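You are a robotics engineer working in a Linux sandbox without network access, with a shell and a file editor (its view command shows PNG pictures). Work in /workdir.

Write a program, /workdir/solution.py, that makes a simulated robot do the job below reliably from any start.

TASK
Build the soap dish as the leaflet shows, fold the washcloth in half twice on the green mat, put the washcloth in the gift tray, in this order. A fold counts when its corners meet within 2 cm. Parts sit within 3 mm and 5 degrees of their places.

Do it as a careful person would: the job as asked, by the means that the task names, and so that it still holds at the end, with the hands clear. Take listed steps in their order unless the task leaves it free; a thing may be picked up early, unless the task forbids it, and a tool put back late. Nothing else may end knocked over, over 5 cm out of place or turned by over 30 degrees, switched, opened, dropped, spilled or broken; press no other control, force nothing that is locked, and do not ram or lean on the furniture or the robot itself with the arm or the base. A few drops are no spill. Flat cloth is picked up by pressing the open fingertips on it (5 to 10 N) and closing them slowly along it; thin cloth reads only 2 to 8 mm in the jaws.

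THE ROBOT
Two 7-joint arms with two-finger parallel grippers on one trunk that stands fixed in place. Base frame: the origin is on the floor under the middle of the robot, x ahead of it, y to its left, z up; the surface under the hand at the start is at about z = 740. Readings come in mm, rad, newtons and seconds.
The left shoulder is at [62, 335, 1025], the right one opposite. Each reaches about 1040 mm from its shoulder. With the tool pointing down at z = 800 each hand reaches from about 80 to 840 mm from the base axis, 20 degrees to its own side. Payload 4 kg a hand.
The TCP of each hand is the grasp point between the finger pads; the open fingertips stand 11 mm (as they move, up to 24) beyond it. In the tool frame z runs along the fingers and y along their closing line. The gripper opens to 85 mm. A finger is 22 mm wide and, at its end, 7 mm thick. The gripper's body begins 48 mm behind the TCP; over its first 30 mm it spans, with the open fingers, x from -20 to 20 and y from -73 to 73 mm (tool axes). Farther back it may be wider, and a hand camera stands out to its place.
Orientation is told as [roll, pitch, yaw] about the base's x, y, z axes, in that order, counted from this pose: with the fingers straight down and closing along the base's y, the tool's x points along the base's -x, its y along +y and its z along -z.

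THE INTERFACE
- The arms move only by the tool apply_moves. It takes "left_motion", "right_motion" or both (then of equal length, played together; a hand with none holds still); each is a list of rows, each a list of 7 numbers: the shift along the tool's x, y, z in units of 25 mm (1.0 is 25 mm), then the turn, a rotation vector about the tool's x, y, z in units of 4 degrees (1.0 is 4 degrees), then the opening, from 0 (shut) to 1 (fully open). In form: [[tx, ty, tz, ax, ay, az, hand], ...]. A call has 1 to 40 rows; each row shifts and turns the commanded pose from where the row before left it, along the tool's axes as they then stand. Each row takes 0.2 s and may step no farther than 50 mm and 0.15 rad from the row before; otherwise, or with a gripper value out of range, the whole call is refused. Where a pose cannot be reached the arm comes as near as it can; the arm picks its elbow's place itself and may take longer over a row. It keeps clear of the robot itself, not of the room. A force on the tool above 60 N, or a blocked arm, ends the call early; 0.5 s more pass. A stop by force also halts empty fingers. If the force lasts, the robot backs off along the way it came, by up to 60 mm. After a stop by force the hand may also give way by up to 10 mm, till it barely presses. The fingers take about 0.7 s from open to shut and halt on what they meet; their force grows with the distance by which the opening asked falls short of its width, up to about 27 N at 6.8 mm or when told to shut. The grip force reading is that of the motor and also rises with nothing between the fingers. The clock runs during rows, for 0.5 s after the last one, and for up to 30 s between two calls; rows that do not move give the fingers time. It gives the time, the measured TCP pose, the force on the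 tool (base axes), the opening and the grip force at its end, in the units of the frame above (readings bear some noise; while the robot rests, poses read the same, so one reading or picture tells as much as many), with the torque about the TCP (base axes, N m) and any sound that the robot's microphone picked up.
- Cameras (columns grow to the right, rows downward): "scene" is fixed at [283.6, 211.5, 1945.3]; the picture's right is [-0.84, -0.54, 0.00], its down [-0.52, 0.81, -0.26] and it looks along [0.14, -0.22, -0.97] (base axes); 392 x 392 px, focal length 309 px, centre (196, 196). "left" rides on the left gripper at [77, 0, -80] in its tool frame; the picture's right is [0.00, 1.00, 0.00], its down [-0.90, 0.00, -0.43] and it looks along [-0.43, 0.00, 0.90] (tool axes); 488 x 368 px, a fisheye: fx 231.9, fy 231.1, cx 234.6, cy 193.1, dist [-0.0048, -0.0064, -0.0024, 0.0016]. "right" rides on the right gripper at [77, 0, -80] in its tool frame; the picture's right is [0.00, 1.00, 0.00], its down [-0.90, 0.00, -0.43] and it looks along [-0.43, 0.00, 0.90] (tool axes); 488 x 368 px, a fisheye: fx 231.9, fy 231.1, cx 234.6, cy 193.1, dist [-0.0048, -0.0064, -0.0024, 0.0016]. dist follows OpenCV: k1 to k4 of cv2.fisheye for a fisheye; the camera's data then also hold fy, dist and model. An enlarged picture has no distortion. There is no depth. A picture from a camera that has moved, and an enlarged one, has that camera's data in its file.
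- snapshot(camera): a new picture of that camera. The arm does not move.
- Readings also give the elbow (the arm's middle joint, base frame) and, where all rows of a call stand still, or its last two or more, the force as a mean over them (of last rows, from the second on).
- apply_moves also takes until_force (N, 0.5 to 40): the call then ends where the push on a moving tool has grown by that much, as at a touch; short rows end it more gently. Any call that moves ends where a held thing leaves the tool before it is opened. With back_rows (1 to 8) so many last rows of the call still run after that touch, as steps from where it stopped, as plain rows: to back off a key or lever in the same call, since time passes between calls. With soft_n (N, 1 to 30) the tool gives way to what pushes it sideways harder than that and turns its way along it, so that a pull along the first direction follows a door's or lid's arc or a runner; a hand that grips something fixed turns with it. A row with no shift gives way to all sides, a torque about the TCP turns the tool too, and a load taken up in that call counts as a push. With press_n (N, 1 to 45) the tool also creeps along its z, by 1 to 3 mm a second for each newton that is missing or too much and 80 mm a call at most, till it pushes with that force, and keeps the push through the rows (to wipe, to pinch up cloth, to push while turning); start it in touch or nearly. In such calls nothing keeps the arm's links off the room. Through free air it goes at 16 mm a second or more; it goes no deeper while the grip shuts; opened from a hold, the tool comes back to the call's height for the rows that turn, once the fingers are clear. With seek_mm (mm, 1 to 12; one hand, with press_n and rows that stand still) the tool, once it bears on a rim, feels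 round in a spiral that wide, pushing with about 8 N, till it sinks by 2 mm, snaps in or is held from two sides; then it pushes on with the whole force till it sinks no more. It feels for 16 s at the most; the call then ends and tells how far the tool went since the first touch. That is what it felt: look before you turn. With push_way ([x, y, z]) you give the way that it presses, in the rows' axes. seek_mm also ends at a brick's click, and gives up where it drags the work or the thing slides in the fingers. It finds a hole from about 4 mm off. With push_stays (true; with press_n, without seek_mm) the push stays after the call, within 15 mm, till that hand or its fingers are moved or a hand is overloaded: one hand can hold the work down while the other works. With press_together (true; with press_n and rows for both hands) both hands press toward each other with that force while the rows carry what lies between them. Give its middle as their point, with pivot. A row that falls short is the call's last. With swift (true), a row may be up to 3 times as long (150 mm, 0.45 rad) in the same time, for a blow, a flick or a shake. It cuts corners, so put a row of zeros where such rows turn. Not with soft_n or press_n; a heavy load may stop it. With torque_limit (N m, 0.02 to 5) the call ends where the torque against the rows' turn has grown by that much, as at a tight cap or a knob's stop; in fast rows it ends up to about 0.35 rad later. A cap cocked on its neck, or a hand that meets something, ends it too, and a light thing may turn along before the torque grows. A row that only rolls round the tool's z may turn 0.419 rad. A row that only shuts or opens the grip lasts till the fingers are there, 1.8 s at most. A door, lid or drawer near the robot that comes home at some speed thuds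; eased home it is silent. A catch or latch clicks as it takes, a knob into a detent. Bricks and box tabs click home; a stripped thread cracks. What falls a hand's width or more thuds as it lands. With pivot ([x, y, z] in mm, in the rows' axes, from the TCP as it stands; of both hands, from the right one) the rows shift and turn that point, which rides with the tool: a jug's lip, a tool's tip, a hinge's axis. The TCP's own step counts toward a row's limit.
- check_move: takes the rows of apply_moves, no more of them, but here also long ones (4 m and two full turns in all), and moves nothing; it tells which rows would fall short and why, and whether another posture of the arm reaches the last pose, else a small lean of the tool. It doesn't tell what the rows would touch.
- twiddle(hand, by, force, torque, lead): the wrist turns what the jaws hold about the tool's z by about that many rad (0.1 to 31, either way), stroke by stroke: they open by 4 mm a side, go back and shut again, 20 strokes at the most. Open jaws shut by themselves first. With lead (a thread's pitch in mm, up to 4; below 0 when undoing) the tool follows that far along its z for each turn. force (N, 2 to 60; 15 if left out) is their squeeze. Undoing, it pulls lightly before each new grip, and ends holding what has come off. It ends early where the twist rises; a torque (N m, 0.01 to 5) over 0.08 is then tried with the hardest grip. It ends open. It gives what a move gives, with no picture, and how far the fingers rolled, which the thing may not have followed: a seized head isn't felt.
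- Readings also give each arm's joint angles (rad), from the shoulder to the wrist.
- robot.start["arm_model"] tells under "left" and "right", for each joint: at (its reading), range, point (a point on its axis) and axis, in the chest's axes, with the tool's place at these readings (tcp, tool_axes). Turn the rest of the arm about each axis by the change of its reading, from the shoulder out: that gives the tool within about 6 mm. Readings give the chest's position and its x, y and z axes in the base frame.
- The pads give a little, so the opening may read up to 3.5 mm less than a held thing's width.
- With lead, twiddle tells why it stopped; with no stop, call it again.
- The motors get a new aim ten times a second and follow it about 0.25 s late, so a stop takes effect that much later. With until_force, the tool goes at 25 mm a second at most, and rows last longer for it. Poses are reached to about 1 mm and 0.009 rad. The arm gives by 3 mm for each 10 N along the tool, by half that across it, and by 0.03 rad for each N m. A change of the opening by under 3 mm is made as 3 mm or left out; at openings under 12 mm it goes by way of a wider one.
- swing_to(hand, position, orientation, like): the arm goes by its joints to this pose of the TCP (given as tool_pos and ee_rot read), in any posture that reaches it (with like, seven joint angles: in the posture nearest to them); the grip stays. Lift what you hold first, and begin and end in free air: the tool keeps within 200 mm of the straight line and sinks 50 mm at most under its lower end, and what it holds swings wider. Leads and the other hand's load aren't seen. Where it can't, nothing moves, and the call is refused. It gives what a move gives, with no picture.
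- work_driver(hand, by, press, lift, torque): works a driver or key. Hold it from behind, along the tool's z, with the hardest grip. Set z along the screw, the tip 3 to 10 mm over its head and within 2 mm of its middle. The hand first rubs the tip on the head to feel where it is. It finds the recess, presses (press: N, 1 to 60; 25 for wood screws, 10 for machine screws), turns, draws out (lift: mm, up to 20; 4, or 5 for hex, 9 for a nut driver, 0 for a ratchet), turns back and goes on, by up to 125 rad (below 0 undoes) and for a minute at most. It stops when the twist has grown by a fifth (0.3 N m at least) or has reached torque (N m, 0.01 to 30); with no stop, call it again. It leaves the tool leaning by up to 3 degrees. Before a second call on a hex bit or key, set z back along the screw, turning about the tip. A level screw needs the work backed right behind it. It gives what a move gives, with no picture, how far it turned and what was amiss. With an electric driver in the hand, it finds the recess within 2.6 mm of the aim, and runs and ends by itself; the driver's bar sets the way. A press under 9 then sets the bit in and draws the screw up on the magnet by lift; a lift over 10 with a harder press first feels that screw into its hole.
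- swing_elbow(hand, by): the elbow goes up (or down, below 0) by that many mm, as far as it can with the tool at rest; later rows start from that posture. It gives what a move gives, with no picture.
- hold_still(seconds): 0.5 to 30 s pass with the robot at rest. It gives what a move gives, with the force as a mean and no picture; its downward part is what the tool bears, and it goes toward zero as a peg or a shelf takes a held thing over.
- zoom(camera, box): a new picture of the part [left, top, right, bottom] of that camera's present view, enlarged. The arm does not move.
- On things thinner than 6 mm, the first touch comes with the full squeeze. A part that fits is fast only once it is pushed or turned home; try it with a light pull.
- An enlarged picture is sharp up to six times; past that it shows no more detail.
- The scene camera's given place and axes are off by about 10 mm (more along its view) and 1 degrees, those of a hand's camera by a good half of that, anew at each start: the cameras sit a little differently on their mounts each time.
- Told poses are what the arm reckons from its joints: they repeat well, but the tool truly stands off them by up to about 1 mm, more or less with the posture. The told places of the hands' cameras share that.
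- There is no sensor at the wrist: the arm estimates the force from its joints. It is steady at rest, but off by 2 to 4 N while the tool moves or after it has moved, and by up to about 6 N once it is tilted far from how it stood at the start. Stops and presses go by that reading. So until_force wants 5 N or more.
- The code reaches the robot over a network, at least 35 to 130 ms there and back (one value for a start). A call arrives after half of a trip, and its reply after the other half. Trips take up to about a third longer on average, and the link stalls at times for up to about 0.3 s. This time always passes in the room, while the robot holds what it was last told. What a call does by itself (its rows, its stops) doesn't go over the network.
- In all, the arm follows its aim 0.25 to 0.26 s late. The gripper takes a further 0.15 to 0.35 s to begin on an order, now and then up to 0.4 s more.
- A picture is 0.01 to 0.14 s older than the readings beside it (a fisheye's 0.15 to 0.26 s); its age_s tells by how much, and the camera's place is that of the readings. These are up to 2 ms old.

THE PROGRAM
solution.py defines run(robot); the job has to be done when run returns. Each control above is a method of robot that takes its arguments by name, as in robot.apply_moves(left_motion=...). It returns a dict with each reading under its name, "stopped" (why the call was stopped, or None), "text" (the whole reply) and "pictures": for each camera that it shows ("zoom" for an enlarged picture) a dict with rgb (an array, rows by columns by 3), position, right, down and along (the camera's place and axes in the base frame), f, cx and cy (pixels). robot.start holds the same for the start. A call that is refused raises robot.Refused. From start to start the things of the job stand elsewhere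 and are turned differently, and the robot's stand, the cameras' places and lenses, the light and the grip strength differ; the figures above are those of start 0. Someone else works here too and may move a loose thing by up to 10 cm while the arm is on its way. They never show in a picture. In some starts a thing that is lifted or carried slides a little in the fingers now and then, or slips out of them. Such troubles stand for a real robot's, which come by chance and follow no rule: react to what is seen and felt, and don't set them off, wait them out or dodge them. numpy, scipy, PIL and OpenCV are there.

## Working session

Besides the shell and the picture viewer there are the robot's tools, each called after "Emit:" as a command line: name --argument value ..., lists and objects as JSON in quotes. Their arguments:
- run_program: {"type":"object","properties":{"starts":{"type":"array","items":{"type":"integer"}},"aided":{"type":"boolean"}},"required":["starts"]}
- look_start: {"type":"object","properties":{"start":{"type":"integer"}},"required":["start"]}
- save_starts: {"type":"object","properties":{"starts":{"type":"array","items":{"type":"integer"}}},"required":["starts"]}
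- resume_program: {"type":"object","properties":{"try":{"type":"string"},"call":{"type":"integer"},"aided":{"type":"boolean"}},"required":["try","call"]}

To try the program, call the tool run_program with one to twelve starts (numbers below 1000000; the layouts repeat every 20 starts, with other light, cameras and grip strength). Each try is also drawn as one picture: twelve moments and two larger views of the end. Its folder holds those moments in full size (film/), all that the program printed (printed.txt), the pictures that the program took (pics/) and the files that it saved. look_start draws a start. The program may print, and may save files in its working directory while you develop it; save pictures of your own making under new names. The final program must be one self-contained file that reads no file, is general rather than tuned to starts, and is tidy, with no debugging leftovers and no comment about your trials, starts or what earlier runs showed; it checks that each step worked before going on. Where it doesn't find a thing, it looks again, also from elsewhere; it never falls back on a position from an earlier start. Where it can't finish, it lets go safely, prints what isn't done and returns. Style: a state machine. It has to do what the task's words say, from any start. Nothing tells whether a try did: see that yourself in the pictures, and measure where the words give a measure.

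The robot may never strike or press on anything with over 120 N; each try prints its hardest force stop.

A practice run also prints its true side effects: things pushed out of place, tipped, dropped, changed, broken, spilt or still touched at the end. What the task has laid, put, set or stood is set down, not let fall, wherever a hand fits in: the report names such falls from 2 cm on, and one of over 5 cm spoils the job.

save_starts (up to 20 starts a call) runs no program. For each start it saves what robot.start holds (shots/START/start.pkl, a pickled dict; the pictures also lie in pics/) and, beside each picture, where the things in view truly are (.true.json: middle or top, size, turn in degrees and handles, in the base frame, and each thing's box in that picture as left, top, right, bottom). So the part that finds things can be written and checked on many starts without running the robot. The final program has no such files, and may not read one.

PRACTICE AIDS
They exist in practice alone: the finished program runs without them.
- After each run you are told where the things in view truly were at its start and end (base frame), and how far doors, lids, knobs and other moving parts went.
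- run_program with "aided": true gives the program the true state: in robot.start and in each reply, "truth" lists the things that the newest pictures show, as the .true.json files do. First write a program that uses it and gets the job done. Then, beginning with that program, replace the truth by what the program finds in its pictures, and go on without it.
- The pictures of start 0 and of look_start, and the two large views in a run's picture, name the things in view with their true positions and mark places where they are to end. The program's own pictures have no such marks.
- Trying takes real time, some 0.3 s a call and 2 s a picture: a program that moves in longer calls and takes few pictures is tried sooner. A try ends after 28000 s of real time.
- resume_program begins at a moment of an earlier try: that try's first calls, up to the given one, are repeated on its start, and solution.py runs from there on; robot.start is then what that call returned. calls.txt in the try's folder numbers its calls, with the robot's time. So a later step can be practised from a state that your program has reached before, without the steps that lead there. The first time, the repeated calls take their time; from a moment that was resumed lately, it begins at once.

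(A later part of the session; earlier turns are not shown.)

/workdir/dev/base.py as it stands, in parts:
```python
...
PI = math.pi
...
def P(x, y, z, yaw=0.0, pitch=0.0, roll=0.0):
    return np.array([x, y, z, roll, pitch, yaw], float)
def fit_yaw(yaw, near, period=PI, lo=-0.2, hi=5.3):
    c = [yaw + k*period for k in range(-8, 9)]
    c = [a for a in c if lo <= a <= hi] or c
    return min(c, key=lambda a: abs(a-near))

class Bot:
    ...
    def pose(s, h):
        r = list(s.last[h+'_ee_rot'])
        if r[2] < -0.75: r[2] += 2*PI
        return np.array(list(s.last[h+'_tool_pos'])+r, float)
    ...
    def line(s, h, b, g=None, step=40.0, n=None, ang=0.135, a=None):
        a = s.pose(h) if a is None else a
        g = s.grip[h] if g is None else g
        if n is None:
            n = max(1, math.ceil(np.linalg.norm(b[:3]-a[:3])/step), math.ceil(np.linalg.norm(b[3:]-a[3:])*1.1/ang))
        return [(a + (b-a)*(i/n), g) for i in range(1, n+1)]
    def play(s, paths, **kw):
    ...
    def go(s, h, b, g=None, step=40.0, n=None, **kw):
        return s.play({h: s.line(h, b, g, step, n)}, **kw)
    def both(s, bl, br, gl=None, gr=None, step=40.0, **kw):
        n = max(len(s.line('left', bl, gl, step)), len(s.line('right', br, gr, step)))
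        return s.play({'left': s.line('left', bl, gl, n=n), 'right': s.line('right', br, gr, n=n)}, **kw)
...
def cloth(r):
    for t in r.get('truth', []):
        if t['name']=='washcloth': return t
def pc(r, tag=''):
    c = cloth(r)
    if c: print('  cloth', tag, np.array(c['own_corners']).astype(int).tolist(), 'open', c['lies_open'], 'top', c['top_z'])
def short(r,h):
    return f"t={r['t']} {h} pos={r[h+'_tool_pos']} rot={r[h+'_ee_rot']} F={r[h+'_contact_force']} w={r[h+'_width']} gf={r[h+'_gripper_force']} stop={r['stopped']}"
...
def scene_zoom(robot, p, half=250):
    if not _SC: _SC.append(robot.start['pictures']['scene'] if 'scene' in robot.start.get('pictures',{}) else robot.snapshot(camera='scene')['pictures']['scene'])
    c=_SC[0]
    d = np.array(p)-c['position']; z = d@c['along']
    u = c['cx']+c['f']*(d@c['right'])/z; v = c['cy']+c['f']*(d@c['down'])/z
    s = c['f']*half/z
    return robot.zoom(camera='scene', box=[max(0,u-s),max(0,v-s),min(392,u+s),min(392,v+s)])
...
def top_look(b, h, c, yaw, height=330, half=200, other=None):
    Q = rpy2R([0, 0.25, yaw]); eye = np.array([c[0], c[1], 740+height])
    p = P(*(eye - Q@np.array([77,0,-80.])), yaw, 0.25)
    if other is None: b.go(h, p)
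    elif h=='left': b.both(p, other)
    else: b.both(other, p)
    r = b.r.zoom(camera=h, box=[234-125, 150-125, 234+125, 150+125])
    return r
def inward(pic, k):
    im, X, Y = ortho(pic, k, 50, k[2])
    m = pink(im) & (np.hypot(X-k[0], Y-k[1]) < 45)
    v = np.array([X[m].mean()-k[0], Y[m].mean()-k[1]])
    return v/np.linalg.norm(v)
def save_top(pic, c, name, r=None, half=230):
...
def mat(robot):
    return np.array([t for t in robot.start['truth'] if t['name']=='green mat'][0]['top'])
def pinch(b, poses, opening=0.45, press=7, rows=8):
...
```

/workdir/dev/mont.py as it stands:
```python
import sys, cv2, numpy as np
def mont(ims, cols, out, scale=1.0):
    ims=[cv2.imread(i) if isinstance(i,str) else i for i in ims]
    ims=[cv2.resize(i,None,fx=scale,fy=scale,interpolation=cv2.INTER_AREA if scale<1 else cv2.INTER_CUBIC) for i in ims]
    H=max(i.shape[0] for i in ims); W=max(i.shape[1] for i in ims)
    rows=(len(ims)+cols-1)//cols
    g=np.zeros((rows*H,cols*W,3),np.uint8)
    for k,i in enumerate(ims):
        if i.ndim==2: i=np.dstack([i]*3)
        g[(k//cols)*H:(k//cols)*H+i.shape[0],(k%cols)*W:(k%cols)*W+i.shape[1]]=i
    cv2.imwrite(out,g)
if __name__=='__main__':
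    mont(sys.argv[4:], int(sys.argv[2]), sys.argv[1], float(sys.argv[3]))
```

Emit:
run_program --starts '[0,4,10,11]' --aided true

```text
start 0: the program ran to its end; ended at 30 s after 14 calls; force stops 0; side effects: none; picture: runs/006_start0/film.png
truly, at the start (base frame, mm): soap dish frame middle [432.0, -258.0, 748.0], turned -102.0 degrees; wooden slat middle [583.0, -214.0, 754.0], turned -177.0 degrees; wooden slat middle [585.0, -252.0, 754.0], turned -177.0 degrees; wooden slat middle [587.0, -290.0, 754.0], turned -177.0 degrees; wooden slat middle [589.0, -328.0, 754.0], turned -177.0 degrees; wooden slat middle [591.0, -366.0, 754.0], turned -177.0 degrees; wooden slat middle [592.0, -404.0, 754.0], turned -177.0 degrees; violet soap bar middle [681.0, -305.0, 757.0], turned -87.0 degrees; washcloth middle [547.0, 248.0, 758.0], its own corners [[599.0, 202.0, 743.0], [500.0, 245.0, 743.0], [451.0, 346.0, 752.0], [683.0, 275.0, 745.0]], 44% lying open; green mat top [734.0, -80.0, 740.0], turned 90.0 degrees; gift tray top [634.0, -307.0, 745.0], turned -87.0 degrees; gift tray middle [634.0, -307.0, 752.0], turned -87.0 degrees; wing nut middle [661.0, -650.0, 758.0], turned -180.0 degrees
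truly, at the end (base frame, mm): soap dish frame middle [432.0, -258.0, 748.0], turned -102.0 degrees; wooden slat middle [583.0, -214.0, 754.0], turned -177.0 degrees; wooden slat middle [585.0, -252.0, 754.0], turned -177.0 degrees; wooden slat middle [587.0, -290.0, 754.0], turned -177.0 degrees; wooden slat middle [589.0, -328.0, 754.0], turned -177.0 degrees; wooden slat middle [591.0, -366.0, 754.0], turned -177.0 degrees; wooden slat middle [592.0, -404.0, 754.0], turned -177.0 degrees; violet soap bar middle [681.0, -305.0, 757.0], turned -87.0 degrees; washcloth middle [507.0, 135.0, 751.0], its own corners [[591.0, 1.0, 743.0], [518.0, 179.0, 742.0], [417.0, 289.0, 744.0], [554.0, 207.0, 745.0]], 47% lying open; green mat top [734.0, -80.0, 740.0], turned 90.0 degrees; gift tray top [634.0, -307.0, 745.0], turned -87.0 degrees; gift tray middle [634.0, -307.0, 752.0], turned -87.0 degrees; leaflet middle [915.0, -109.0, 873.0], turned -92.0 degrees
yaw 1.2260751524391589 0.7853981633974483 [ 0.94116971 -0.33793427]
t=15.6 left pos=[468.1, 339.7, 767.7] rot=[-0.008, -0.005, 1.229] F=[0.8, 1.2, 6.0] w=5.3 gf=5.0 stop=None
t=18.6 left pos=[543.5, 150.0, 1106.7] rot=[0.0, 0.001, 0.787] F=[0.9, 0.7, -0.4] w=5.0 gf=2.4 stop=None
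  !! left hand out of reach, approached as far as the arm can: row 4 (row 4: joint 6 at its end (1 is at the shoulder); short by 19.0 mm and 0.0 rad)
t=24.5 left pos=[426.2, 271.2, 799.6] rot=[-0.003, -0.005, 0.78] F=[1.5, 0.3, 1.0] w=5.0 gf=3.1 stop=None
  cloth  [[591, 1, 743], [518, 179, 742], [417, 289, 744], [554, 207, 745]] open 0.47 top 772.0
real 65.73576188087463

start 4: the program ran to its end; ended at 36 s after 14 calls; force stops 0; side effects: none; picture: runs/006_start4/film.png
truly, at the start (base frame, mm): soap dish frame middle [507.0, -84.0, 748.0], turned -89.0 degrees; wooden slat middle [628.0, -110.0, 754.0], turned -180.0 degrees; wooden slat middle [628.0, -148.0, 754.0], turned -180.0 degrees; wooden slat middle [628.0, -186.0, 754.0], turned -180.0 degrees; wooden slat middle [628.0, -224.0, 754.0], turned -180.0 degrees; wooden slat middle [628.0, -262.0, 754.0], turned -180.0 degrees; wooden slat middle [628.0, -300.0, 754.0], turned -180.0 degrees; violet soap bar middle [721.0, -205.0, 757.0], turned -90.0 degrees; washcloth middle [626.0, 342.0, 759.0], its own corners [[645.0, 274.0, 743.0], [563.0, 369.0, 744.0], [589.0, 466.0, 743.0], [735.0, 295.0, 744.0]], 37% lying open; green mat top [784.0, 20.0, 740.0], turned 90.0 degrees; gift tray top [674.0, -205.0, 745.0], turned -90.0 degrees; gift tray middle [674.0, -205.0, 752.0], turned -90.0 degrees
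truly, at the end (base frame, mm): soap dish frame middle [507.0, -84.0, 748.0], turned -89.0 degrees; wooden slat middle [628.0, -110.0, 754.0], turned -180.0 degrees; wooden slat middle [628.0, -148.0, 754.0], turned -180.0 degrees; wooden slat middle [628.0, -186.0, 754.0], turned -180.0 degrees; wooden slat middle [628.0, -224.0, 754.0], turned -180.0 degrees; wooden slat middle [628.0, -262.0, 754.0], turned -180.0 degrees; wooden slat middle [628.0, -300.0, 754.0], turned -180.0 degrees; violet soap bar middle [721.0, -205.0, 757.0], turned -90.0 degrees; washcloth middle [592.0, 265.0, 756.0], its own corners [[629.0, 249.0, 743.0], [686.0, 242.0, 743.0], [486.0, 396.0, 757.0], [621.0, 308.0, 744.0]], 33% lying open; green mat top [784.0, 20.0, 740.0], turned 90.0 degrees; gift tray top [674.0, -205.0, 745.0], turned -90.0 degrees; gift tray middle [674.0, -205.0, 752.0], turned -90.0 degrees
yaw 4.136043322501916 3.9269908169872414 [ 0.83845973 -0.54496356]
t=21.5 left pos=[603.7, 456.4, 767.8] rot=[0.005, -0.005, -2.148] F=[1.4, -2.6, 6.8] w=4.0 gf=5.7 stop=None
t=24.6 left pos=[592.4, 249.3, 1104.8] rot=[-0.004, -0.002, -2.356] F=[-0.4, 0.6, 0.2] w=3.2 gf=3.8 stop=None
  !! left hand out of reach, approached as far as the arm can: row 3 (row 3: joint 6 at its end (1 is at the shoulder); short by 3.0 mm and 0.0 rad)
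t=30.3 left pos=[474.4, 371.8, 800.2] rot=[0.0, 0.005, -2.356] F=[1.2, -0.3, 0.9] w=3.2 gf=3.0 stop=None
  cloth  [[629, 249, 743], [686, 242, 743], [486, 396, 757], [621, 308, 744]] open 0.33 top 789.0
real 69.59845542907715

start 10: the program ran to its end; ended at 32 s after 14 calls; force stops 0; side effects: none; picture: runs/006_start10/film.png
truly, at the start (base frame, mm): soap dish frame middle [537.0, -375.0, 748.0], turned -96.0 degrees; wooden slat middle [673.0, -272.0, 754.0], turned -175.0 degrees; wooden slat middle [676.0, -309.0, 754.0], turned -175.0 degrees; wooden slat middle [680.0, -347.0, 754.0], turned -175.0 degrees; wooden slat middle [683.0, -385.0, 754.0], turned -175.0 degrees; wooden slat middle [686.0, -423.0, 754.0], turned -175.0 degrees; wooden slat middle [689.0, -461.0, 754.0], turned -175.0 degrees; violet soap bar middle [774.0, -358.0, 757.0], turned -85.0 degrees; washcloth middle [702.0, 209.0, 760.0], its own corners [[723.0, 136.0, 743.0], [650.0, 234.0, 743.0], [668.0, 335.0, 743.0], [809.0, 149.0, 744.0]], 40% lying open; green mat top [834.0, -130.0, 740.0], turned 90.0 degrees; gift tray top [727.0, -362.0, 745.0], turned -85.0 degrees; gift tray middle [727.0, -362.0, 752.0], turned -85.0 degrees
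truly, at the end (base frame, mm): soap dish frame middle [537.0, -375.0, 748.0], turned -96.0 degrees; wooden slat middle [673.0, -272.0, 754.0], turned -175.0 degrees; wooden slat middle [676.0, -309.0, 754.0], turned -175.0 degrees; wooden slat middle [680.0, -347.0, 754.0], turned -175.0 degrees; wooden slat middle [683.0, -385.0, 754.0], turned -175.0 degrees; wooden slat middle [686.0, -423.0, 754.0], turned -175.0 degrees; wooden slat middle [689.0, -461.0, 754.0], turned -175.0 degrees; violet soap bar middle [774.0, -358.0, 757.0], turned -85.0 degrees; washcloth middle [614.0, 140.0, 753.0], its own corners [[661.0, 69.0, 743.0], [561.0, 154.0, 743.0], [484.0, 229.0, 748.0], [612.0, 185.0, 743.0]], 43% lying open; green mat top [834.0, -130.0, 740.0], turned 90.0 degrees; gift tray top [727.0, -362.0, 745.0], turned -85.0 degrees; gift tray middle [727.0, -362.0, 752.0], turned -85.0 degrees; leaflet middle [1027.0, -120.0, 873.0], turned -94.0 degrees
  !! left hand out of reach, approached as far as the arm can: row 5 (row 5: joint 4, 6 at its end (1 is at the shoulder); short by 9.0 mm and 0.017 rad)
yaw 4.016763837758978 3.926990816987242 [ 0.76765322 -0.64086546]
t=17.7 left pos=[681.7, 323.8, 767.2] rot=[0.007, -0.003, -2.274] F=[-2.0, -0.5, 6.9] w=2.8 gf=27.4 stop=None
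  !! left hand out of reach, approached as far as the arm can: row 12 (row 12: joint 6 at its end (1 is at the shoulder); short by 12.0 mm and 0.0 rad)
t=21.2 left pos=[645.2, 106.6, 1095.1] rot=[-0.002, -0.002, -2.348] F=[-1.3, 1.8, 1.5] w=2.8 gf=27.7 stop=None
  !! left hand out of reach, approached as far as the arm can: row 1 (row 1: joint 6 at its end (1 is at the shoulder); short by 33.0 mm and 0.0 rad)
t=25.6 left pos=[524.5, 220.3, 799.9] rot=[0.0, -0.002, -2.355] F=[-1.0, -0.3, 3.0] w=2.8 gf=28.1 stop=None
  cloth  [[661, 69, 743], [561, 154, 743], [484, 229, 748], [612, 185, 743]] open 0.43 top 779.0
real 61.38219881057739

start 11: the program ran to its end; ended at 27 s after 14 calls; force stops 0; side effects: none; picture: runs/006_start11/film.png
truly, at the start (base frame, mm): soap dish frame middle [338.0, -264.0, 748.0], turned -81.0 degrees; wooden slat middle [478.0, -260.0, 754.0], turned -180.0 degrees; wooden slat middle [478.0, -298.0, 754.0], turned -180.0 degrees; wooden slat middle [478.0, -336.0, 754.0], turned -180.0 degrees; wooden slat middle [478.0, -374.0, 754.0], turned -180.0 degrees; wooden slat middle [478.0, -412.0, 754.0], turned -180.0 degrees; wooden slat middle [478.0, -450.0, 754.0], turned -180.0 degrees; violet soap bar middle [571.0, -355.0, 757.0], turned -90.0 degrees; washcloth middle [454.0, 195.0, 759.0], its own corners [[515.0, 155.0, 743.0], [397.0, 172.0, 744.0], [344.0, 257.0, 745.0], [568.0, 237.0, 744.0]], 38% lying open; green mat top [634.0, -130.0, 740.0], turned 90.0 degrees; gift tray top [524.0, -355.0, 745.0], turned -90.0 degrees; gift tray middle [524.0, -355.0, 752.0], turned -90.0 degrees; leaflet middle [785.0, -50.0, 873.0], turned -85.0 degrees; wing nut middle [561.0, -700.0, 758.0], turned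 -180.0 degrees
truly, at the end (base frame, mm): soap dish frame middle [338.0, -264.0, 748.0], turned -81.0 degrees; wooden slat middle [478.0, -260.0, 754.0], turned -180.0 degrees; wooden slat middle [478.0, -298.0, 754.0], turned -180.0 degrees; wooden slat middle [478.0, -336.0, 754.0], turned -180.0 degrees; wooden slat middle [478.0, -374.0, 754.0], turned -180.0 degrees; wooden slat middle [478.0, -412.0, 754.0], turned -180.0 degrees; wooden slat middle [478.0, -450.0, 754.0], turned -180.0 degrees; violet soap bar middle [571.0, -355.0, 757.0], turned -90.0 degrees; washcloth middle [435.0, 113.0, 749.0], its own corners [[589.0, -2.0, 743.0], [378.0, 120.0, 743.0], [300.0, 231.0, 754.0], [454.0, 135.0, 743.0]], 56% lying open; green mat top [634.0, -130.0, 740.0], turned 90.0 degrees; gift tray top [524.0, -355.0, 745.0], turned -90.0 degrees; gift tray middle [524.0, -355.0, 752.0], turned -90.0 degrees; leaflet middle [785.0, -50.0, 873.0], turned -85.0 degrees
yaw 1.7779045297986538 0.7853981633974483 [0.97862965 0.20563077]
t=12.3 left pos=[361.2, 259.3, 767.5] rot=[-0.012, 0.007, 1.778] F=[0.2, 1.1, 6.9] w=2.4 gf=43.4 stop=None
t=15.3 left pos=[446.3, 99.2, 1105.5] rot=[0.007, 0.007, 0.786] F=[0.0, 1.4, 1.1] w=2.4 gf=43.6 stop=None
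t=21.0 left pos=[321.7, 219.5, 800.6] rot=[0.002, 0.0, 0.789] F=[-0.1, -0.5, 2.8] w=2.4 gf=43.8 stop=None
  cloth  [[589, -2, 743], [378, 120, 743], [300, 231, 754], [454, 135, 743]] open 0.56 top 766.0
real 56.546833753585815
```

```bash
cd /workdir; ls runs; python3 dev/mont.py v/a.png 4 0.9 $(ls -d runs/* | tail -4 | sed 's|$|/top0.png|') $(ls -d runs/* | tail -4 | sed 's|$|/top1.png|')
```

```text
002_start0
003_start0
004_start0
005_start0
006_start0
006_start10
006_start11
006_start4
```

View /workdir/v/a.png

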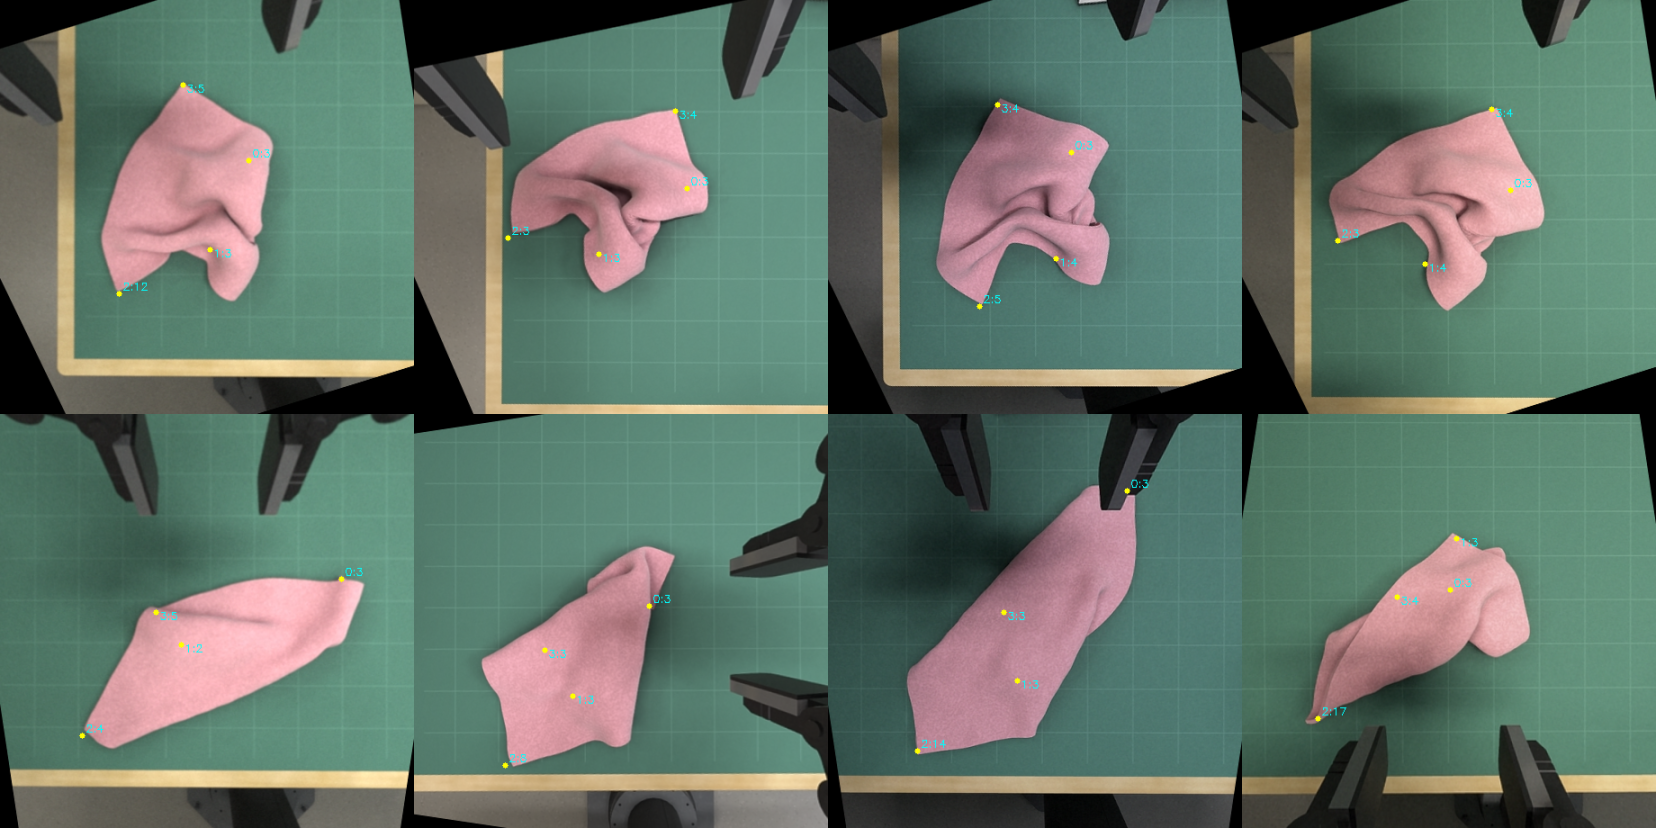

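```bash
cd /workdir; cat >> dev/base.py <<'EOF'
def ang(v): return math.atan2(v[1], v[0])
def wrap(a): return (a+PI)%(2*PI)-PI
def unit(a): return np.array([math.cos(a), math.sin(a)])
def rot2(a): return np.array([[math.cos(a),-math.sin(a)],[math.sin(a),math.cos(a)]])
def chain(b, h, poses, g=None, step=30, ns=None):
    a=b.pose(h); out=[]
    for i,p in enumerate(poses):
        out+=b.line(h,p,g,step,a=a,n=None if ns is None else ns[i]); a=p
    return out
def chain2(b, L, R, step=30, gl=None, gr=None, **kw):
    al,ar=b.pose('left'),b.pose('right'); ns=[]
    for l,r in zip(L,R):
        ns.append(max(len(b.line('left',l,a=al,step=step)),len(b.line('right',r,a=ar,step=step)))); al,ar=l,r
    return b.play({'left':chain(b,'left',L,gl,ns=ns),'right':chain(b,'right',R,gr,ns=ns)}, **kw)
EOF
cat > dev/e1.py <<'EOF'
def run(robot):
    t0=time.time()
    b = Bot(robot); M=mat(robot)
    c = cloth(robot.start); C=np.array(c['own_corners']); cen=np.array(c['centre'][:2])
    e=C[3,:2]-C[2,:2]; turn=wrap(-PI/2-ang(e)); mid=(C[2,:2]+C[3,:2])/2
    W=np.array([M[0]-185,M[1]+200])
    cen2=W+rot2(turn)@(cen-mid)
    yaw=fit_yaw(ang(e)-PI/2,1.2)
    b.both(P(*cen,850,yaw),P(400,-250,950,0.8),0.8)
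    b.go('left',P(*cen,775,yaw))
    r=b.go('left',P(*cen,750,yaw),n=5,until_force=6); print(short(r,'left'))
    z=b.pose('left')[2]
    r=b.go('left',P(*cen2,z,yaw+turn),step=15,press_n=5); print(short(r,'left'))
    b.go('left',P(*cen2,860,yaw+turn))
    r = top_look(b,'left',cen2,0.3); pic=r['pictures']['zoom']; pc(r)
    save_top(pic,cen2,'top0.png',r)
    C=np.array(cloth(r)['own_corners'])
    po={}; a_in={}
    for h,k in (('left',C[2]),('right',C[3])):
        inw=inward(pic,k); a_in[h]=ang(inw)
        po[h]=P(*(k[:2]+inw*18),768,fit_yaw(a_in[h]-PI/2,2.3 if h=='left' else 0.8))
    print(po)
    pinch(b,po)
    yl=po['left'][5]+wrap(-3*PI/4-a_in['left']); yr=po['right'][5]+wrap(3*PI/4-a_in['right'])
    hw=108; x0=M[0]-365+20; yc=W[1]
    wp=[(W[0]-30,1040),(x0-10,1040),(x0+10,1000),(x0+232,790),(x0+240,772)]
    r=chain2(b,[P(x,yc+hw,z,yl) for x,z in wp[:2]],[P(x,yc-hw,z,yr) for x,z in wp[:2]])
    print(short(r,'left')); print(short(r,'right'))
    r=scene_zoom(robot,[x0,yc,900]); pc(r)
    r=chain2(b,[P(x,yc+hw,z,yl) for x,z in wp[2:]],[P(x,yc-hw,z,yr) for x,z in wp[2:]],step=25)
    b.both(b.pose('left'),b.pose('right'),0.5,0.5); robot.hold_still(seconds=0.5)
    r=chain2(b,[P(x0+250,yc+hw,850,yl),P(x0+100,yc+hw,950,yl)],[P(x0+250,yc-hw,850,yr),P(x0,-250,950,yr)],step=40)
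    cen=(x0+125,yc)
    r = top_look(b,'left',cen,fit_yaw(0,yl,PI/2)); pic=r['pictures']['zoom']; pc(r)
    save_top(pic,cen,'top1.png',r)
    print('real',time.time()-t0)
EOF
cat dev/base.py dev/e1.py > solution.py
cat > dev/m.sh <<'EOF'
#!/bin/bash
# m.sh RUN scale name1 name2 ... : rows = names, columns = starts
R=$1; S=$2; shift; shift
D=$(ls -d runs/${R}_start* | sort -V); N=$(echo "$D" | wc -l); F=""
for n in "$@"; do for d in $D; do [ -f $d/$n ] && F="$F $d/$n" || F="$F dev/blank.png"; done; done
python3 dev/mont.py v/a.png ${COLS:-$N} $S $F; echo $D
EOF
chmod +x dev/m.sh; python3 -c "
import cv2,numpy as np; cv2.imwrite('/workdir/dev/blank.png',np.zeros((10,10,3),np.uint8))"
```

```text
(no output)
```

Emit:
run_program --starts '[0,4,10,11]' --aided true

```text
start 0: the program ran to its end; ended at 49 s after 21 calls; force stops 0; side effects: none; picture: runs/007_start0/film.png
truly, at the start (base frame, mm): soap dish frame middle [432.0, -258.0, 748.0], turned -102.0 degrees; wooden slat middle [583.0, -214.0, 754.0], turned -177.0 degrees; wooden slat middle [585.0, -252.0, 754.0], turned -177.0 degrees; wooden slat middle [587.0, -290.0, 754.0], turned -177.0 degrees; wooden slat middle [589.0, -328.0, 754.0], turned -177.0 degrees; wooden slat middle [591.0, -366.0, 754.0], turned -177.0 degrees; wooden slat middle [592.0, -404.0, 754.0], turned -177.0 degrees; violet soap bar middle [681.0, -305.0, 757.0], turned -87.0 degrees; washcloth middle [547.0, 248.0, 758.0], its own corners [[599.0, 202.0, 743.0], [500.0, 245.0, 743.0], [451.0, 346.0, 752.0], [683.0, 275.0, 745.0]], 44% lying open; green mat top [734.0, -80.0, 740.0], turned 90.0 degrees; gift tray top [634.0, -307.0, 745.0], turned -87.0 degrees; gift tray middle [634.0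, -307.0, 752.0], turned -87.0 degrees; wing nut middle [661.0, -650.0, 758.0], turned -180.0 degrees
truly, at the end (base frame, mm): soap dish frame middle [432.0, -258.0, 748.0], turned -102.0 degrees; wooden slat middle [583.0, -214.0, 754.0], turned -177.0 degrees; wooden slat middle [585.0, -252.0, 754.0], turned -177.0 degrees; wooden slat middle [587.0, -290.0, 754.0], turned -177.0 degrees; wooden slat middle [589.0, -328.0, 754.0], turned -177.0 degrees; wooden slat middle [591.0, -366.0, 754.0], turned -177.0 degrees; wooden slat middle [592.0, -404.0, 754.0], turned -177.0 degrees; violet soap bar middle [681.0, -305.0, 757.0], turned -87.0 degrees; washcloth middle [515.0, 120.0, 743.0], its own corners [[389.0, -14.0, 749.0], [382.0, 252.0, 743.0], [642.0, 248.0, 743.0], [646.0, -5.0, 743.0]], 100% lying open; green mat top [734.0, -80.0, 740.0], turned 90.0 degrees; gift tray top [634.0, -307.0, 745.0], turned -87.0 degrees; gift tray middle [634.0, -307.0, 752.0], turned -87.0 degrees
t=5.2 left pos=[547.5, 248.8, 766.6] rot=[-0.007, -0.003, 1.269] F=[0.8, 0.5, 4.0] w=68.6 gf=0.4 stop=stopped in row 4 (left hand): the force on the tool changed by as much as was asked; the commanded pose now lies on the row's line, as far along as the tool got
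t=7.9 left pos=[483.0, 120.5, 765.4] rot=[-0.002, 0.002, 0.003] F=[1.7, 2.2, 4.2] w=68.6 gf=1.3 stop=None
  cloth  [[459, 54, 743], [460, 164, 743], [524, 268, 750], [583, 24, 745]] open 0.47 top 796.0
{'left': array([525.86691288, 250.09707744, 768.        ,   0.        ,
         0.        ,   3.24549689]), 'right': array([570.33992031,  36.79540473, 768.        ,   0.        ,
         0.        ,   0.78008207])}
t=27.8 left pos=[527.6, 249.2, 767.4] rot=[0.004, 0.004, -3.037] F=[1.1, -2.8, 6.8] w=5.0 gf=3.9 stop=None
t=32.9 right pos=[570.1, 39.5, 766.6] rot=[0.007, -0.005, 0.784] F=[-1.9, 1.0, 6.1] w=4.3 gf=27.1 stop=None
t=36.4 left pos=[378.9, 228.0, 1039.5] rot=[-0.002, 0.002, 2.353] F=[0.8, 1.0, 0.6] w=4.3 gf=2.6 stop=None
t=36.4 right pos=[379.0, 11.1, 1035.9] rot=[-0.005, 0.002, 0.779] F=[0.9, -0.5, -0.1] w=4.0 gf=26.7 stop=None
  cloth  [[304, -4, 790], [314, 254, 793], [377, 231, 1014], [379, 11, 1011]] open 0.29 top 1025.0
  cloth  [[389, -14, 749], [382, 252, 743], [642, 248, 743], [646, -5, 743]] open 1.0 top 750.0
real 136.78541922569275

start 4: the program ran to its end; ended at 43 s after 21 calls; force stops 0; side effects: none; picture: runs/007_start4/film.png
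truly, at the start (base frame, mm): soap dish frame middle [507.0, -84.0, 748.0], turned -89.0 degrees; wooden slat middle [628.0, -110.0, 754.0], turned -180.0 degrees; wooden slat middle [628.0, -148.0, 754.0], turned -180.0 degrees; wooden slat middle [628.0, -186.0, 754.0], turned -180.0 degrees; wooden slat middle [628.0, -224.0, 754.0], turned -180.0 degrees; wooden slat middle [628.0, -262.0, 754.0], turned -180.0 degrees; wooden slat middle [628.0, -300.0, 754.0], turned -180.0 degrees; violet soap bar middle [721.0, -205.0, 757.0], turned -90.0 degrees; washcloth middle [626.0, 342.0, 759.0], its own corners [[645.0, 274.0, 743.0], [563.0, 369.0, 744.0], [589.0, 466.0, 743.0], [735.0, 295.0, 744.0]], 37% lying open; green mat top [784.0, 20.0, 740.0], turned 90.0 degrees; gift tray top [674.0, -205.0, 745.0], turned -90.0 degrees; gift tray middle [674.0, -205.0, 752.0], turned -90.0 degrees
truly, at the end (base frame, mm): soap dish frame middle [507.0, -84.0, 748.0], turned -89.0 degrees; wooden slat middle [628.0, -110.0, 754.0], turned -180.0 degrees; wooden slat middle [628.0, -148.0, 754.0], turned -180.0 degrees; wooden slat middle [628.0, -186.0, 754.0], turned -180.0 degrees; wooden slat middle [628.0, -224.0, 754.0], turned -180.0 degrees; wooden slat middle [628.0, -262.0, 754.0], turned -180.0 degrees; wooden slat middle [628.0, -300.0, 754.0], turned -180.0 degrees; violet soap bar middle [721.0, -205.0, 757.0], turned -90.0 degrees; washcloth middle [547.0, 228.0, 756.0], its own corners [[537.0, 152.0, 743.0], [503.0, 283.0, 744.0], [569.0, 355.0, 749.0], [631.0, 136.0, 744.0]], 41% lying open; green mat top [784.0, 20.0, 740.0], turned 90.0 degrees; gift tray top [674.0, -205.0, 745.0], turned -90.0 degrees; gift tray middle [674.0, -205.0,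 752.0], turned -90.0 degrees; leaflet middle [965.0, 3.0, 873.0], turned -93.0 degrees
t=5.1 left pos=[627.5, 340.3, 769.9] rot=[-0.012, -0.002, 0.705] F=[-0.4, -0.7, 3.3] w=68.8 gf=1.5 stop=stopped in row 4 (left hand): the force on the tool changed by as much as was asked; the commanded pose now lies on the row's line, as far along as the tool got
t=7.6 left pos=[545.6, 215.7, 767.2] rot=[0.001, 0.004, 0.001] F=[2.0, 0.9, 4.5] w=69.5 gf=0.7 stop=None
  cloth  [[537, 152, 743], [503, 283, 744], [571, 350, 743], [631, 136, 744]] open 0.39 top 791.0
{'left': array([579.78561758, 334.28971917, 768.        ,   0.        ,
         0.        ,   3.65149253]), 'right': array([616.68955844, 146.91839102, 768.        ,   0.        ,
         0.        ,   0.91904802])}
  !! right hand out of reach, approached as far as the arm can: row 26 (row 26: joint 7 at its end (1 is at the shoulder); short by 4.0 mm and 0.0 rad)
  !! right hand out of reach, approached as far as the arm can: row 1 (row 1: joint 7 at its end (1 is at the shoulder); short by 28.0 mm and 0.0 rad)
t=26.0 left pos=[582.0, 333.1, 767.4] rot=[0.005, 0.003, -2.642] F=[0.0, -0.6, 7.1] w=2.0 gf=32.8 stop=None
  !! right hand out of reach, approached as far as the arm can: row 1 (row 1: joint 7 at its end (1 is at the shoulder); short by 12.0 mm and 0.0 rad)
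t=31.7 right pos=[601.1, 120.1, 803.0] rot=[0.004, -0.002, 0.909] F=[-0.5, 0.9, 1.7] w=0.0 gf=27.0 stop=None
  !! stopped in row 4 (left hand): the held thing left the tool; the commanded pose is now the measured one
t=33.0 left pos=[576.1, 332.2, 851.9] rot=[0.004, -0.007, -3.058] F=[0.5, -1.8, -0.4] w=0.0 gf=26.4 stop=stopped in row 4 (left hand): the held thing left the tool; the commanded pose is now the measured one
t=33.0 right pos=[590.7, 116.7, 879.0] rot=[0.0, -0.007, 0.867] F=[-0.4, -0.1, -0.3] w=0.0 gf=26.7 stop=stopped in row 4 (left hand): the held thing left the tool; the commanded pose is now the measured one
  cloth  [[537, 152, 743], [503, 283, 744], [569, 355, 749], [631, 136, 744]] open 0.41 top 791.0
  !! right hand out of reach, approached as far as the arm can: row 19 (row 19: joint 7 at its end (1 is at the shoulder); short by 13.0 mm and 0.017 rad)
  !! right hand out of reach, approached as far as the arm can: row 1 (row 1: joint 7 at its end (1 is at the shoulder); short by 31.0 mm and 0.017 rad)
  cloth  [[537, 152, 743], [503, 283, 744], [569, 355, 749], [631, 136, 744]] open 0.41 top 791.0
real 101.83714699745178

start 10: the program ran to its end; ended at 50 s after 21 calls; force stops 0; side effects: none; picture: runs/007_start10/film.png
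truly, at the start (base frame, mm): soap dish frame middle [537.0, -375.0, 748.0], turned -96.0 degrees; wooden slat middle [673.0, -272.0, 754.0], turned -175.0 degrees; wooden slat middle [676.0, -309.0, 754.0], turned -175.0 degrees; wooden slat middle [680.0, -347.0, 754.0], turned -175.0 degrees; wooden slat middle [683.0, -385.0, 754.0], turned -175.0 degrees; wooden slat middle [686.0, -423.0, 754.0], turned -175.0 degrees; wooden slat middle [689.0, -461.0, 754.0], turned -175.0 degrees; violet soap bar middle [774.0, -358.0, 757.0], turned -85.0 degrees; washcloth middle [702.0, 209.0, 760.0], its own corners [[723.0, 136.0, 743.0], [650.0, 234.0, 743.0], [668.0, 335.0, 743.0], [809.0, 149.0, 744.0]], 40% lying open; green mat top [834.0, -130.0, 740.0], turned 90.0 degrees; gift tray top [727.0, -362.0, 745.0], turned -85.0 degrees; gift tray middle [727.0, -362.0, 752.0], turned -85.0 degrees
truly, at the end (base frame, mm): soap dish frame middle [537.0, -375.0, 748.0], turned -96.0 degrees; wooden slat middle [673.0, -272.0, 754.0], turned -175.0 degrees; wooden slat middle [676.0, -309.0, 754.0], turned -175.0 degrees; wooden slat middle [680.0, -347.0, 754.0], turned -175.0 degrees; wooden slat middle [683.0, -385.0, 754.0], turned -175.0 degrees; wooden slat middle [686.0, -423.0, 754.0], turned -175.0 degrees; wooden slat middle [689.0, -461.0, 754.0], turned -175.0 degrees; violet soap bar middle [774.0, -358.0, 757.0], turned -85.0 degrees; washcloth middle [617.0, 67.0, 743.0], its own corners [[487.0, -70.0, 743.0], [486.0, 197.0, 743.0], [748.0, 194.0, 743.0], [748.0, -56.0, 743.0]], 100% lying open; green mat top [834.0, -130.0, 740.0], turned 90.0 degrees; gift tray top [727.0, -362.0, 745.0], turned -85.0 degrees; leaflet middle [1027.0, -120.0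, 873.0], turned -94.0 degrees; gift tray middle [727.0, -362.0, 752.0], turned -85.0 degrees
t=4.6 left pos=[703.6, 207.9, 770.5] rot=[-0.012, -0.002, 0.651] F=[-1.9, 1.0, 6.6] w=65.1 gf=1.0 stop=stopped in row 4 (left hand): the force on the tool changed by as much as was asked; the commanded pose now lies on the row's line, as far along as the tool got
t=7.6 left pos=[597.7, 66.7, 768.5] rot=[0.01, 0.007, 0.0] F=[-1.0, 1.7, 3.6] w=65.1 gf=0.6 stop=None
  !! left hand out of reach, approached as far as the arm can: row 4 (row 4: joint 4, 6 at its end (1 is at the shoulder); short by 11.0 mm and 0.035 rad)
  cloth  [[597, -8, 743], [580, 133, 744], [654, 189, 743], [669, -48, 744]] open 0.41 top 796.0
{'left': array([658.11999381, 171.47785256, 768.        ,   0.        ,
         0.        ,   3.37252842]), 'right': array([ 6.61372270e+02, -3.16960823e+01,  7.68000000e+02,  0.00000000e+00,
        0.00000000e+00,  4.37595531e-01])}
t=28.5 left pos=[659.2, 170.2, 767.2] rot=[0.002, 0.005, -2.917] F=[-1.2, -0.3, 6.5] w=3.5 gf=10.0 stop=None
t=35.6 right pos=[662.3, -29.1, 766.9] rot=[0.003, -0.005, 0.436] F=[0.3, 1.8, 6.9] w=4.5 gf=27.9 stop=None
t=39.2 left pos=[478.8, 177.6, 1039.2] rot=[-0.001, 0.0, 2.355] F=[-1.8, -0.8, 3.5] w=3.5 gf=9.4 stop=None
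t=39.2 right pos=[477.7, -40.0, 1033.9] rot=[-0.004, 0.002, 0.786] F=[2.1, 0.1, -0.3] w=3.8 gf=28.1 stop=None
  cloth  [[433, -77, 783], [467, 181, 765], [481, 178, 1014], [479, -41, 1010]] open 0.2 top 1025.0
  !! right hand out of reach, approached as far as the arm can: row 1 (row 1: joint 4 at its end (1 is at the shoulder); short by 11.0 mm and 0.0 rad)
  cloth  [[487, -70, 743], [486, 197, 743], [748, 194, 743], [748, -56, 743]] open 1.0 top 752.0
real 147.35130167007446

start 11: the program ran to its end; ended at 55 s after 21 calls; force stops 0; side effects: none; picture: runs/007_start11/film.png
truly, at the start (base frame, mm): soap dish frame middle [338.0, -264.0, 748.0], turned -81.0 degrees; wooden slat middle [478.0, -260.0, 754.0], turned -180.0 degrees; wooden slat middle [478.0, -298.0, 754.0], turned -180.0 degrees; wooden slat middle [478.0, -336.0, 754.0], turned -180.0 degrees; wooden slat middle [478.0, -374.0, 754.0], turned -180.0 degrees; wooden slat middle [478.0, -412.0, 754.0], turned -180.0 degrees; wooden slat middle [478.0, -450.0, 754.0], turned -180.0 degrees; violet soap bar middle [571.0, -355.0, 757.0], turned -90.0 degrees; washcloth middle [454.0, 195.0, 759.0], its own corners [[515.0, 155.0, 743.0], [397.0, 172.0, 744.0], [344.0, 257.0, 745.0], [568.0, 237.0, 744.0]], 38% lying open; green mat top [634.0, -130.0, 740.0], turned 90.0 degrees; gift tray top [524.0, -355.0, 745.0], turned -90.0 degrees; gift tray middle [524.0, -355.0, 752.0], turned -90.0 degrees; leaflet middle [785.0, -50.0, 873.0], turned -85.0 degrees; wing nut middle [561.0, -700.0, 758.0], turned -180.0 degrees
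truly, at the end (base frame, mm): soap dish frame middle [338.0, -264.0, 748.0], turned -81.0 degrees; wooden slat middle [478.0, -260.0, 754.0], turned -180.0 degrees; wooden slat middle [478.0, -298.0, 754.0], turned -180.0 degrees; wooden slat middle [478.0, -336.0, 754.0], turned -180.0 degrees; wooden slat middle [478.0, -374.0, 754.0], turned -180.0 degrees; wooden slat middle [478.0, -412.0, 754.0], turned -180.0 degrees; wooden slat middle [478.0, -450.0, 754.0], turned -180.0 degrees; violet soap bar middle [571.0, -355.0, 757.0], turned -90.0 degrees; washcloth middle [418.0, 69.0, 743.0], its own corners [[287.0, -64.0, 745.0], [291.0, 202.0, 743.0], [547.0, 197.0, 743.0], [546.0, -55.0, 743.0]], 100% lying open; green mat top [634.0, -130.0, 740.0], turned 90.0 degrees; gift tray top [524.0, -355.0, 745.0], turned -90.0 degrees; gift tray middle [524.0, -355.0, 752.0], turned -90.0 degrees; leaflet middle [785.0, -50.0, 873.0], turned -85.0 degrees
t=5.3 left pos=[454.8, 195.0, 770.8] rot=[-0.007, 0.0, 1.483] F=[-0.3, -1.8, 4.8] w=68.8 gf=1.0 stop=stopped in row 3 (left hand): the force on the tool changed by as much as was asked; the commanded pose now lies on the row's line, as far along as the tool got
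t=8.5 left pos=[396.6, 68.0, 770.6] rot=[-0.005, 0.009, -0.002] F=[0.6, 1.2, 4.7] w=68.8 gf=0.9 stop=None
  cloth  [[375, -2, 743], [350, 115, 744], [444, 205, 743], [469, -31, 744]] open 0.41 top 791.0
{'left': array([450.17142395, 188.09102231, 768.        ,   0.        ,
         0.        ,   3.49154909]), 'right': array([ 4.58893375e+02, -1.61051640e+01,  7.68000000e+02,  0.00000000e+00,
        0.00000000e+00,  5.96172219e-01])}
t=28.7 left pos=[451.2, 186.8, 767.8] rot=[0.009, 0.005, -2.792] F=[-1.5, -1.3, 7.1] w=4.0 gf=9.1 stop=None
t=39.3 right pos=[459.0, -14.1, 767.1] rot=[0.0, -0.001, 0.597] F=[0.1, 1.2, 7.4] w=5.2 gf=9.6 stop=None
t=43.0 left pos=[278.6, 177.8, 1040.0] rot=[-0.004, 0.002, 2.356] F=[0.7, -0.8, 0.7] w=4.0 gf=9.1 stop=None
t=43.0 right pos=[279.1, -39.6, 1037.9] rot=[0.002, -0.003, 0.784] F=[1.8, -0.4, 2.1] w=4.8 gf=9.5 stop=None
  cloth  [[232, -55, 785], [287, 196, 796], [276, 181, 1014], [279, -40, 1013]] open 0.21 top 1027.0
  cloth  [[287, -64, 745], [291, 202, 743], [547, 197, 743], [546, -55, 743]] open 1.0 top 750.0
real 132.6752052307129
```

```bash
cd /workdir; dev/m.sh 007 0.8 top0.png top1.png
```

```text
runs/007_start0 runs/007_start4 runs/007_start10 runs/007_start11
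```

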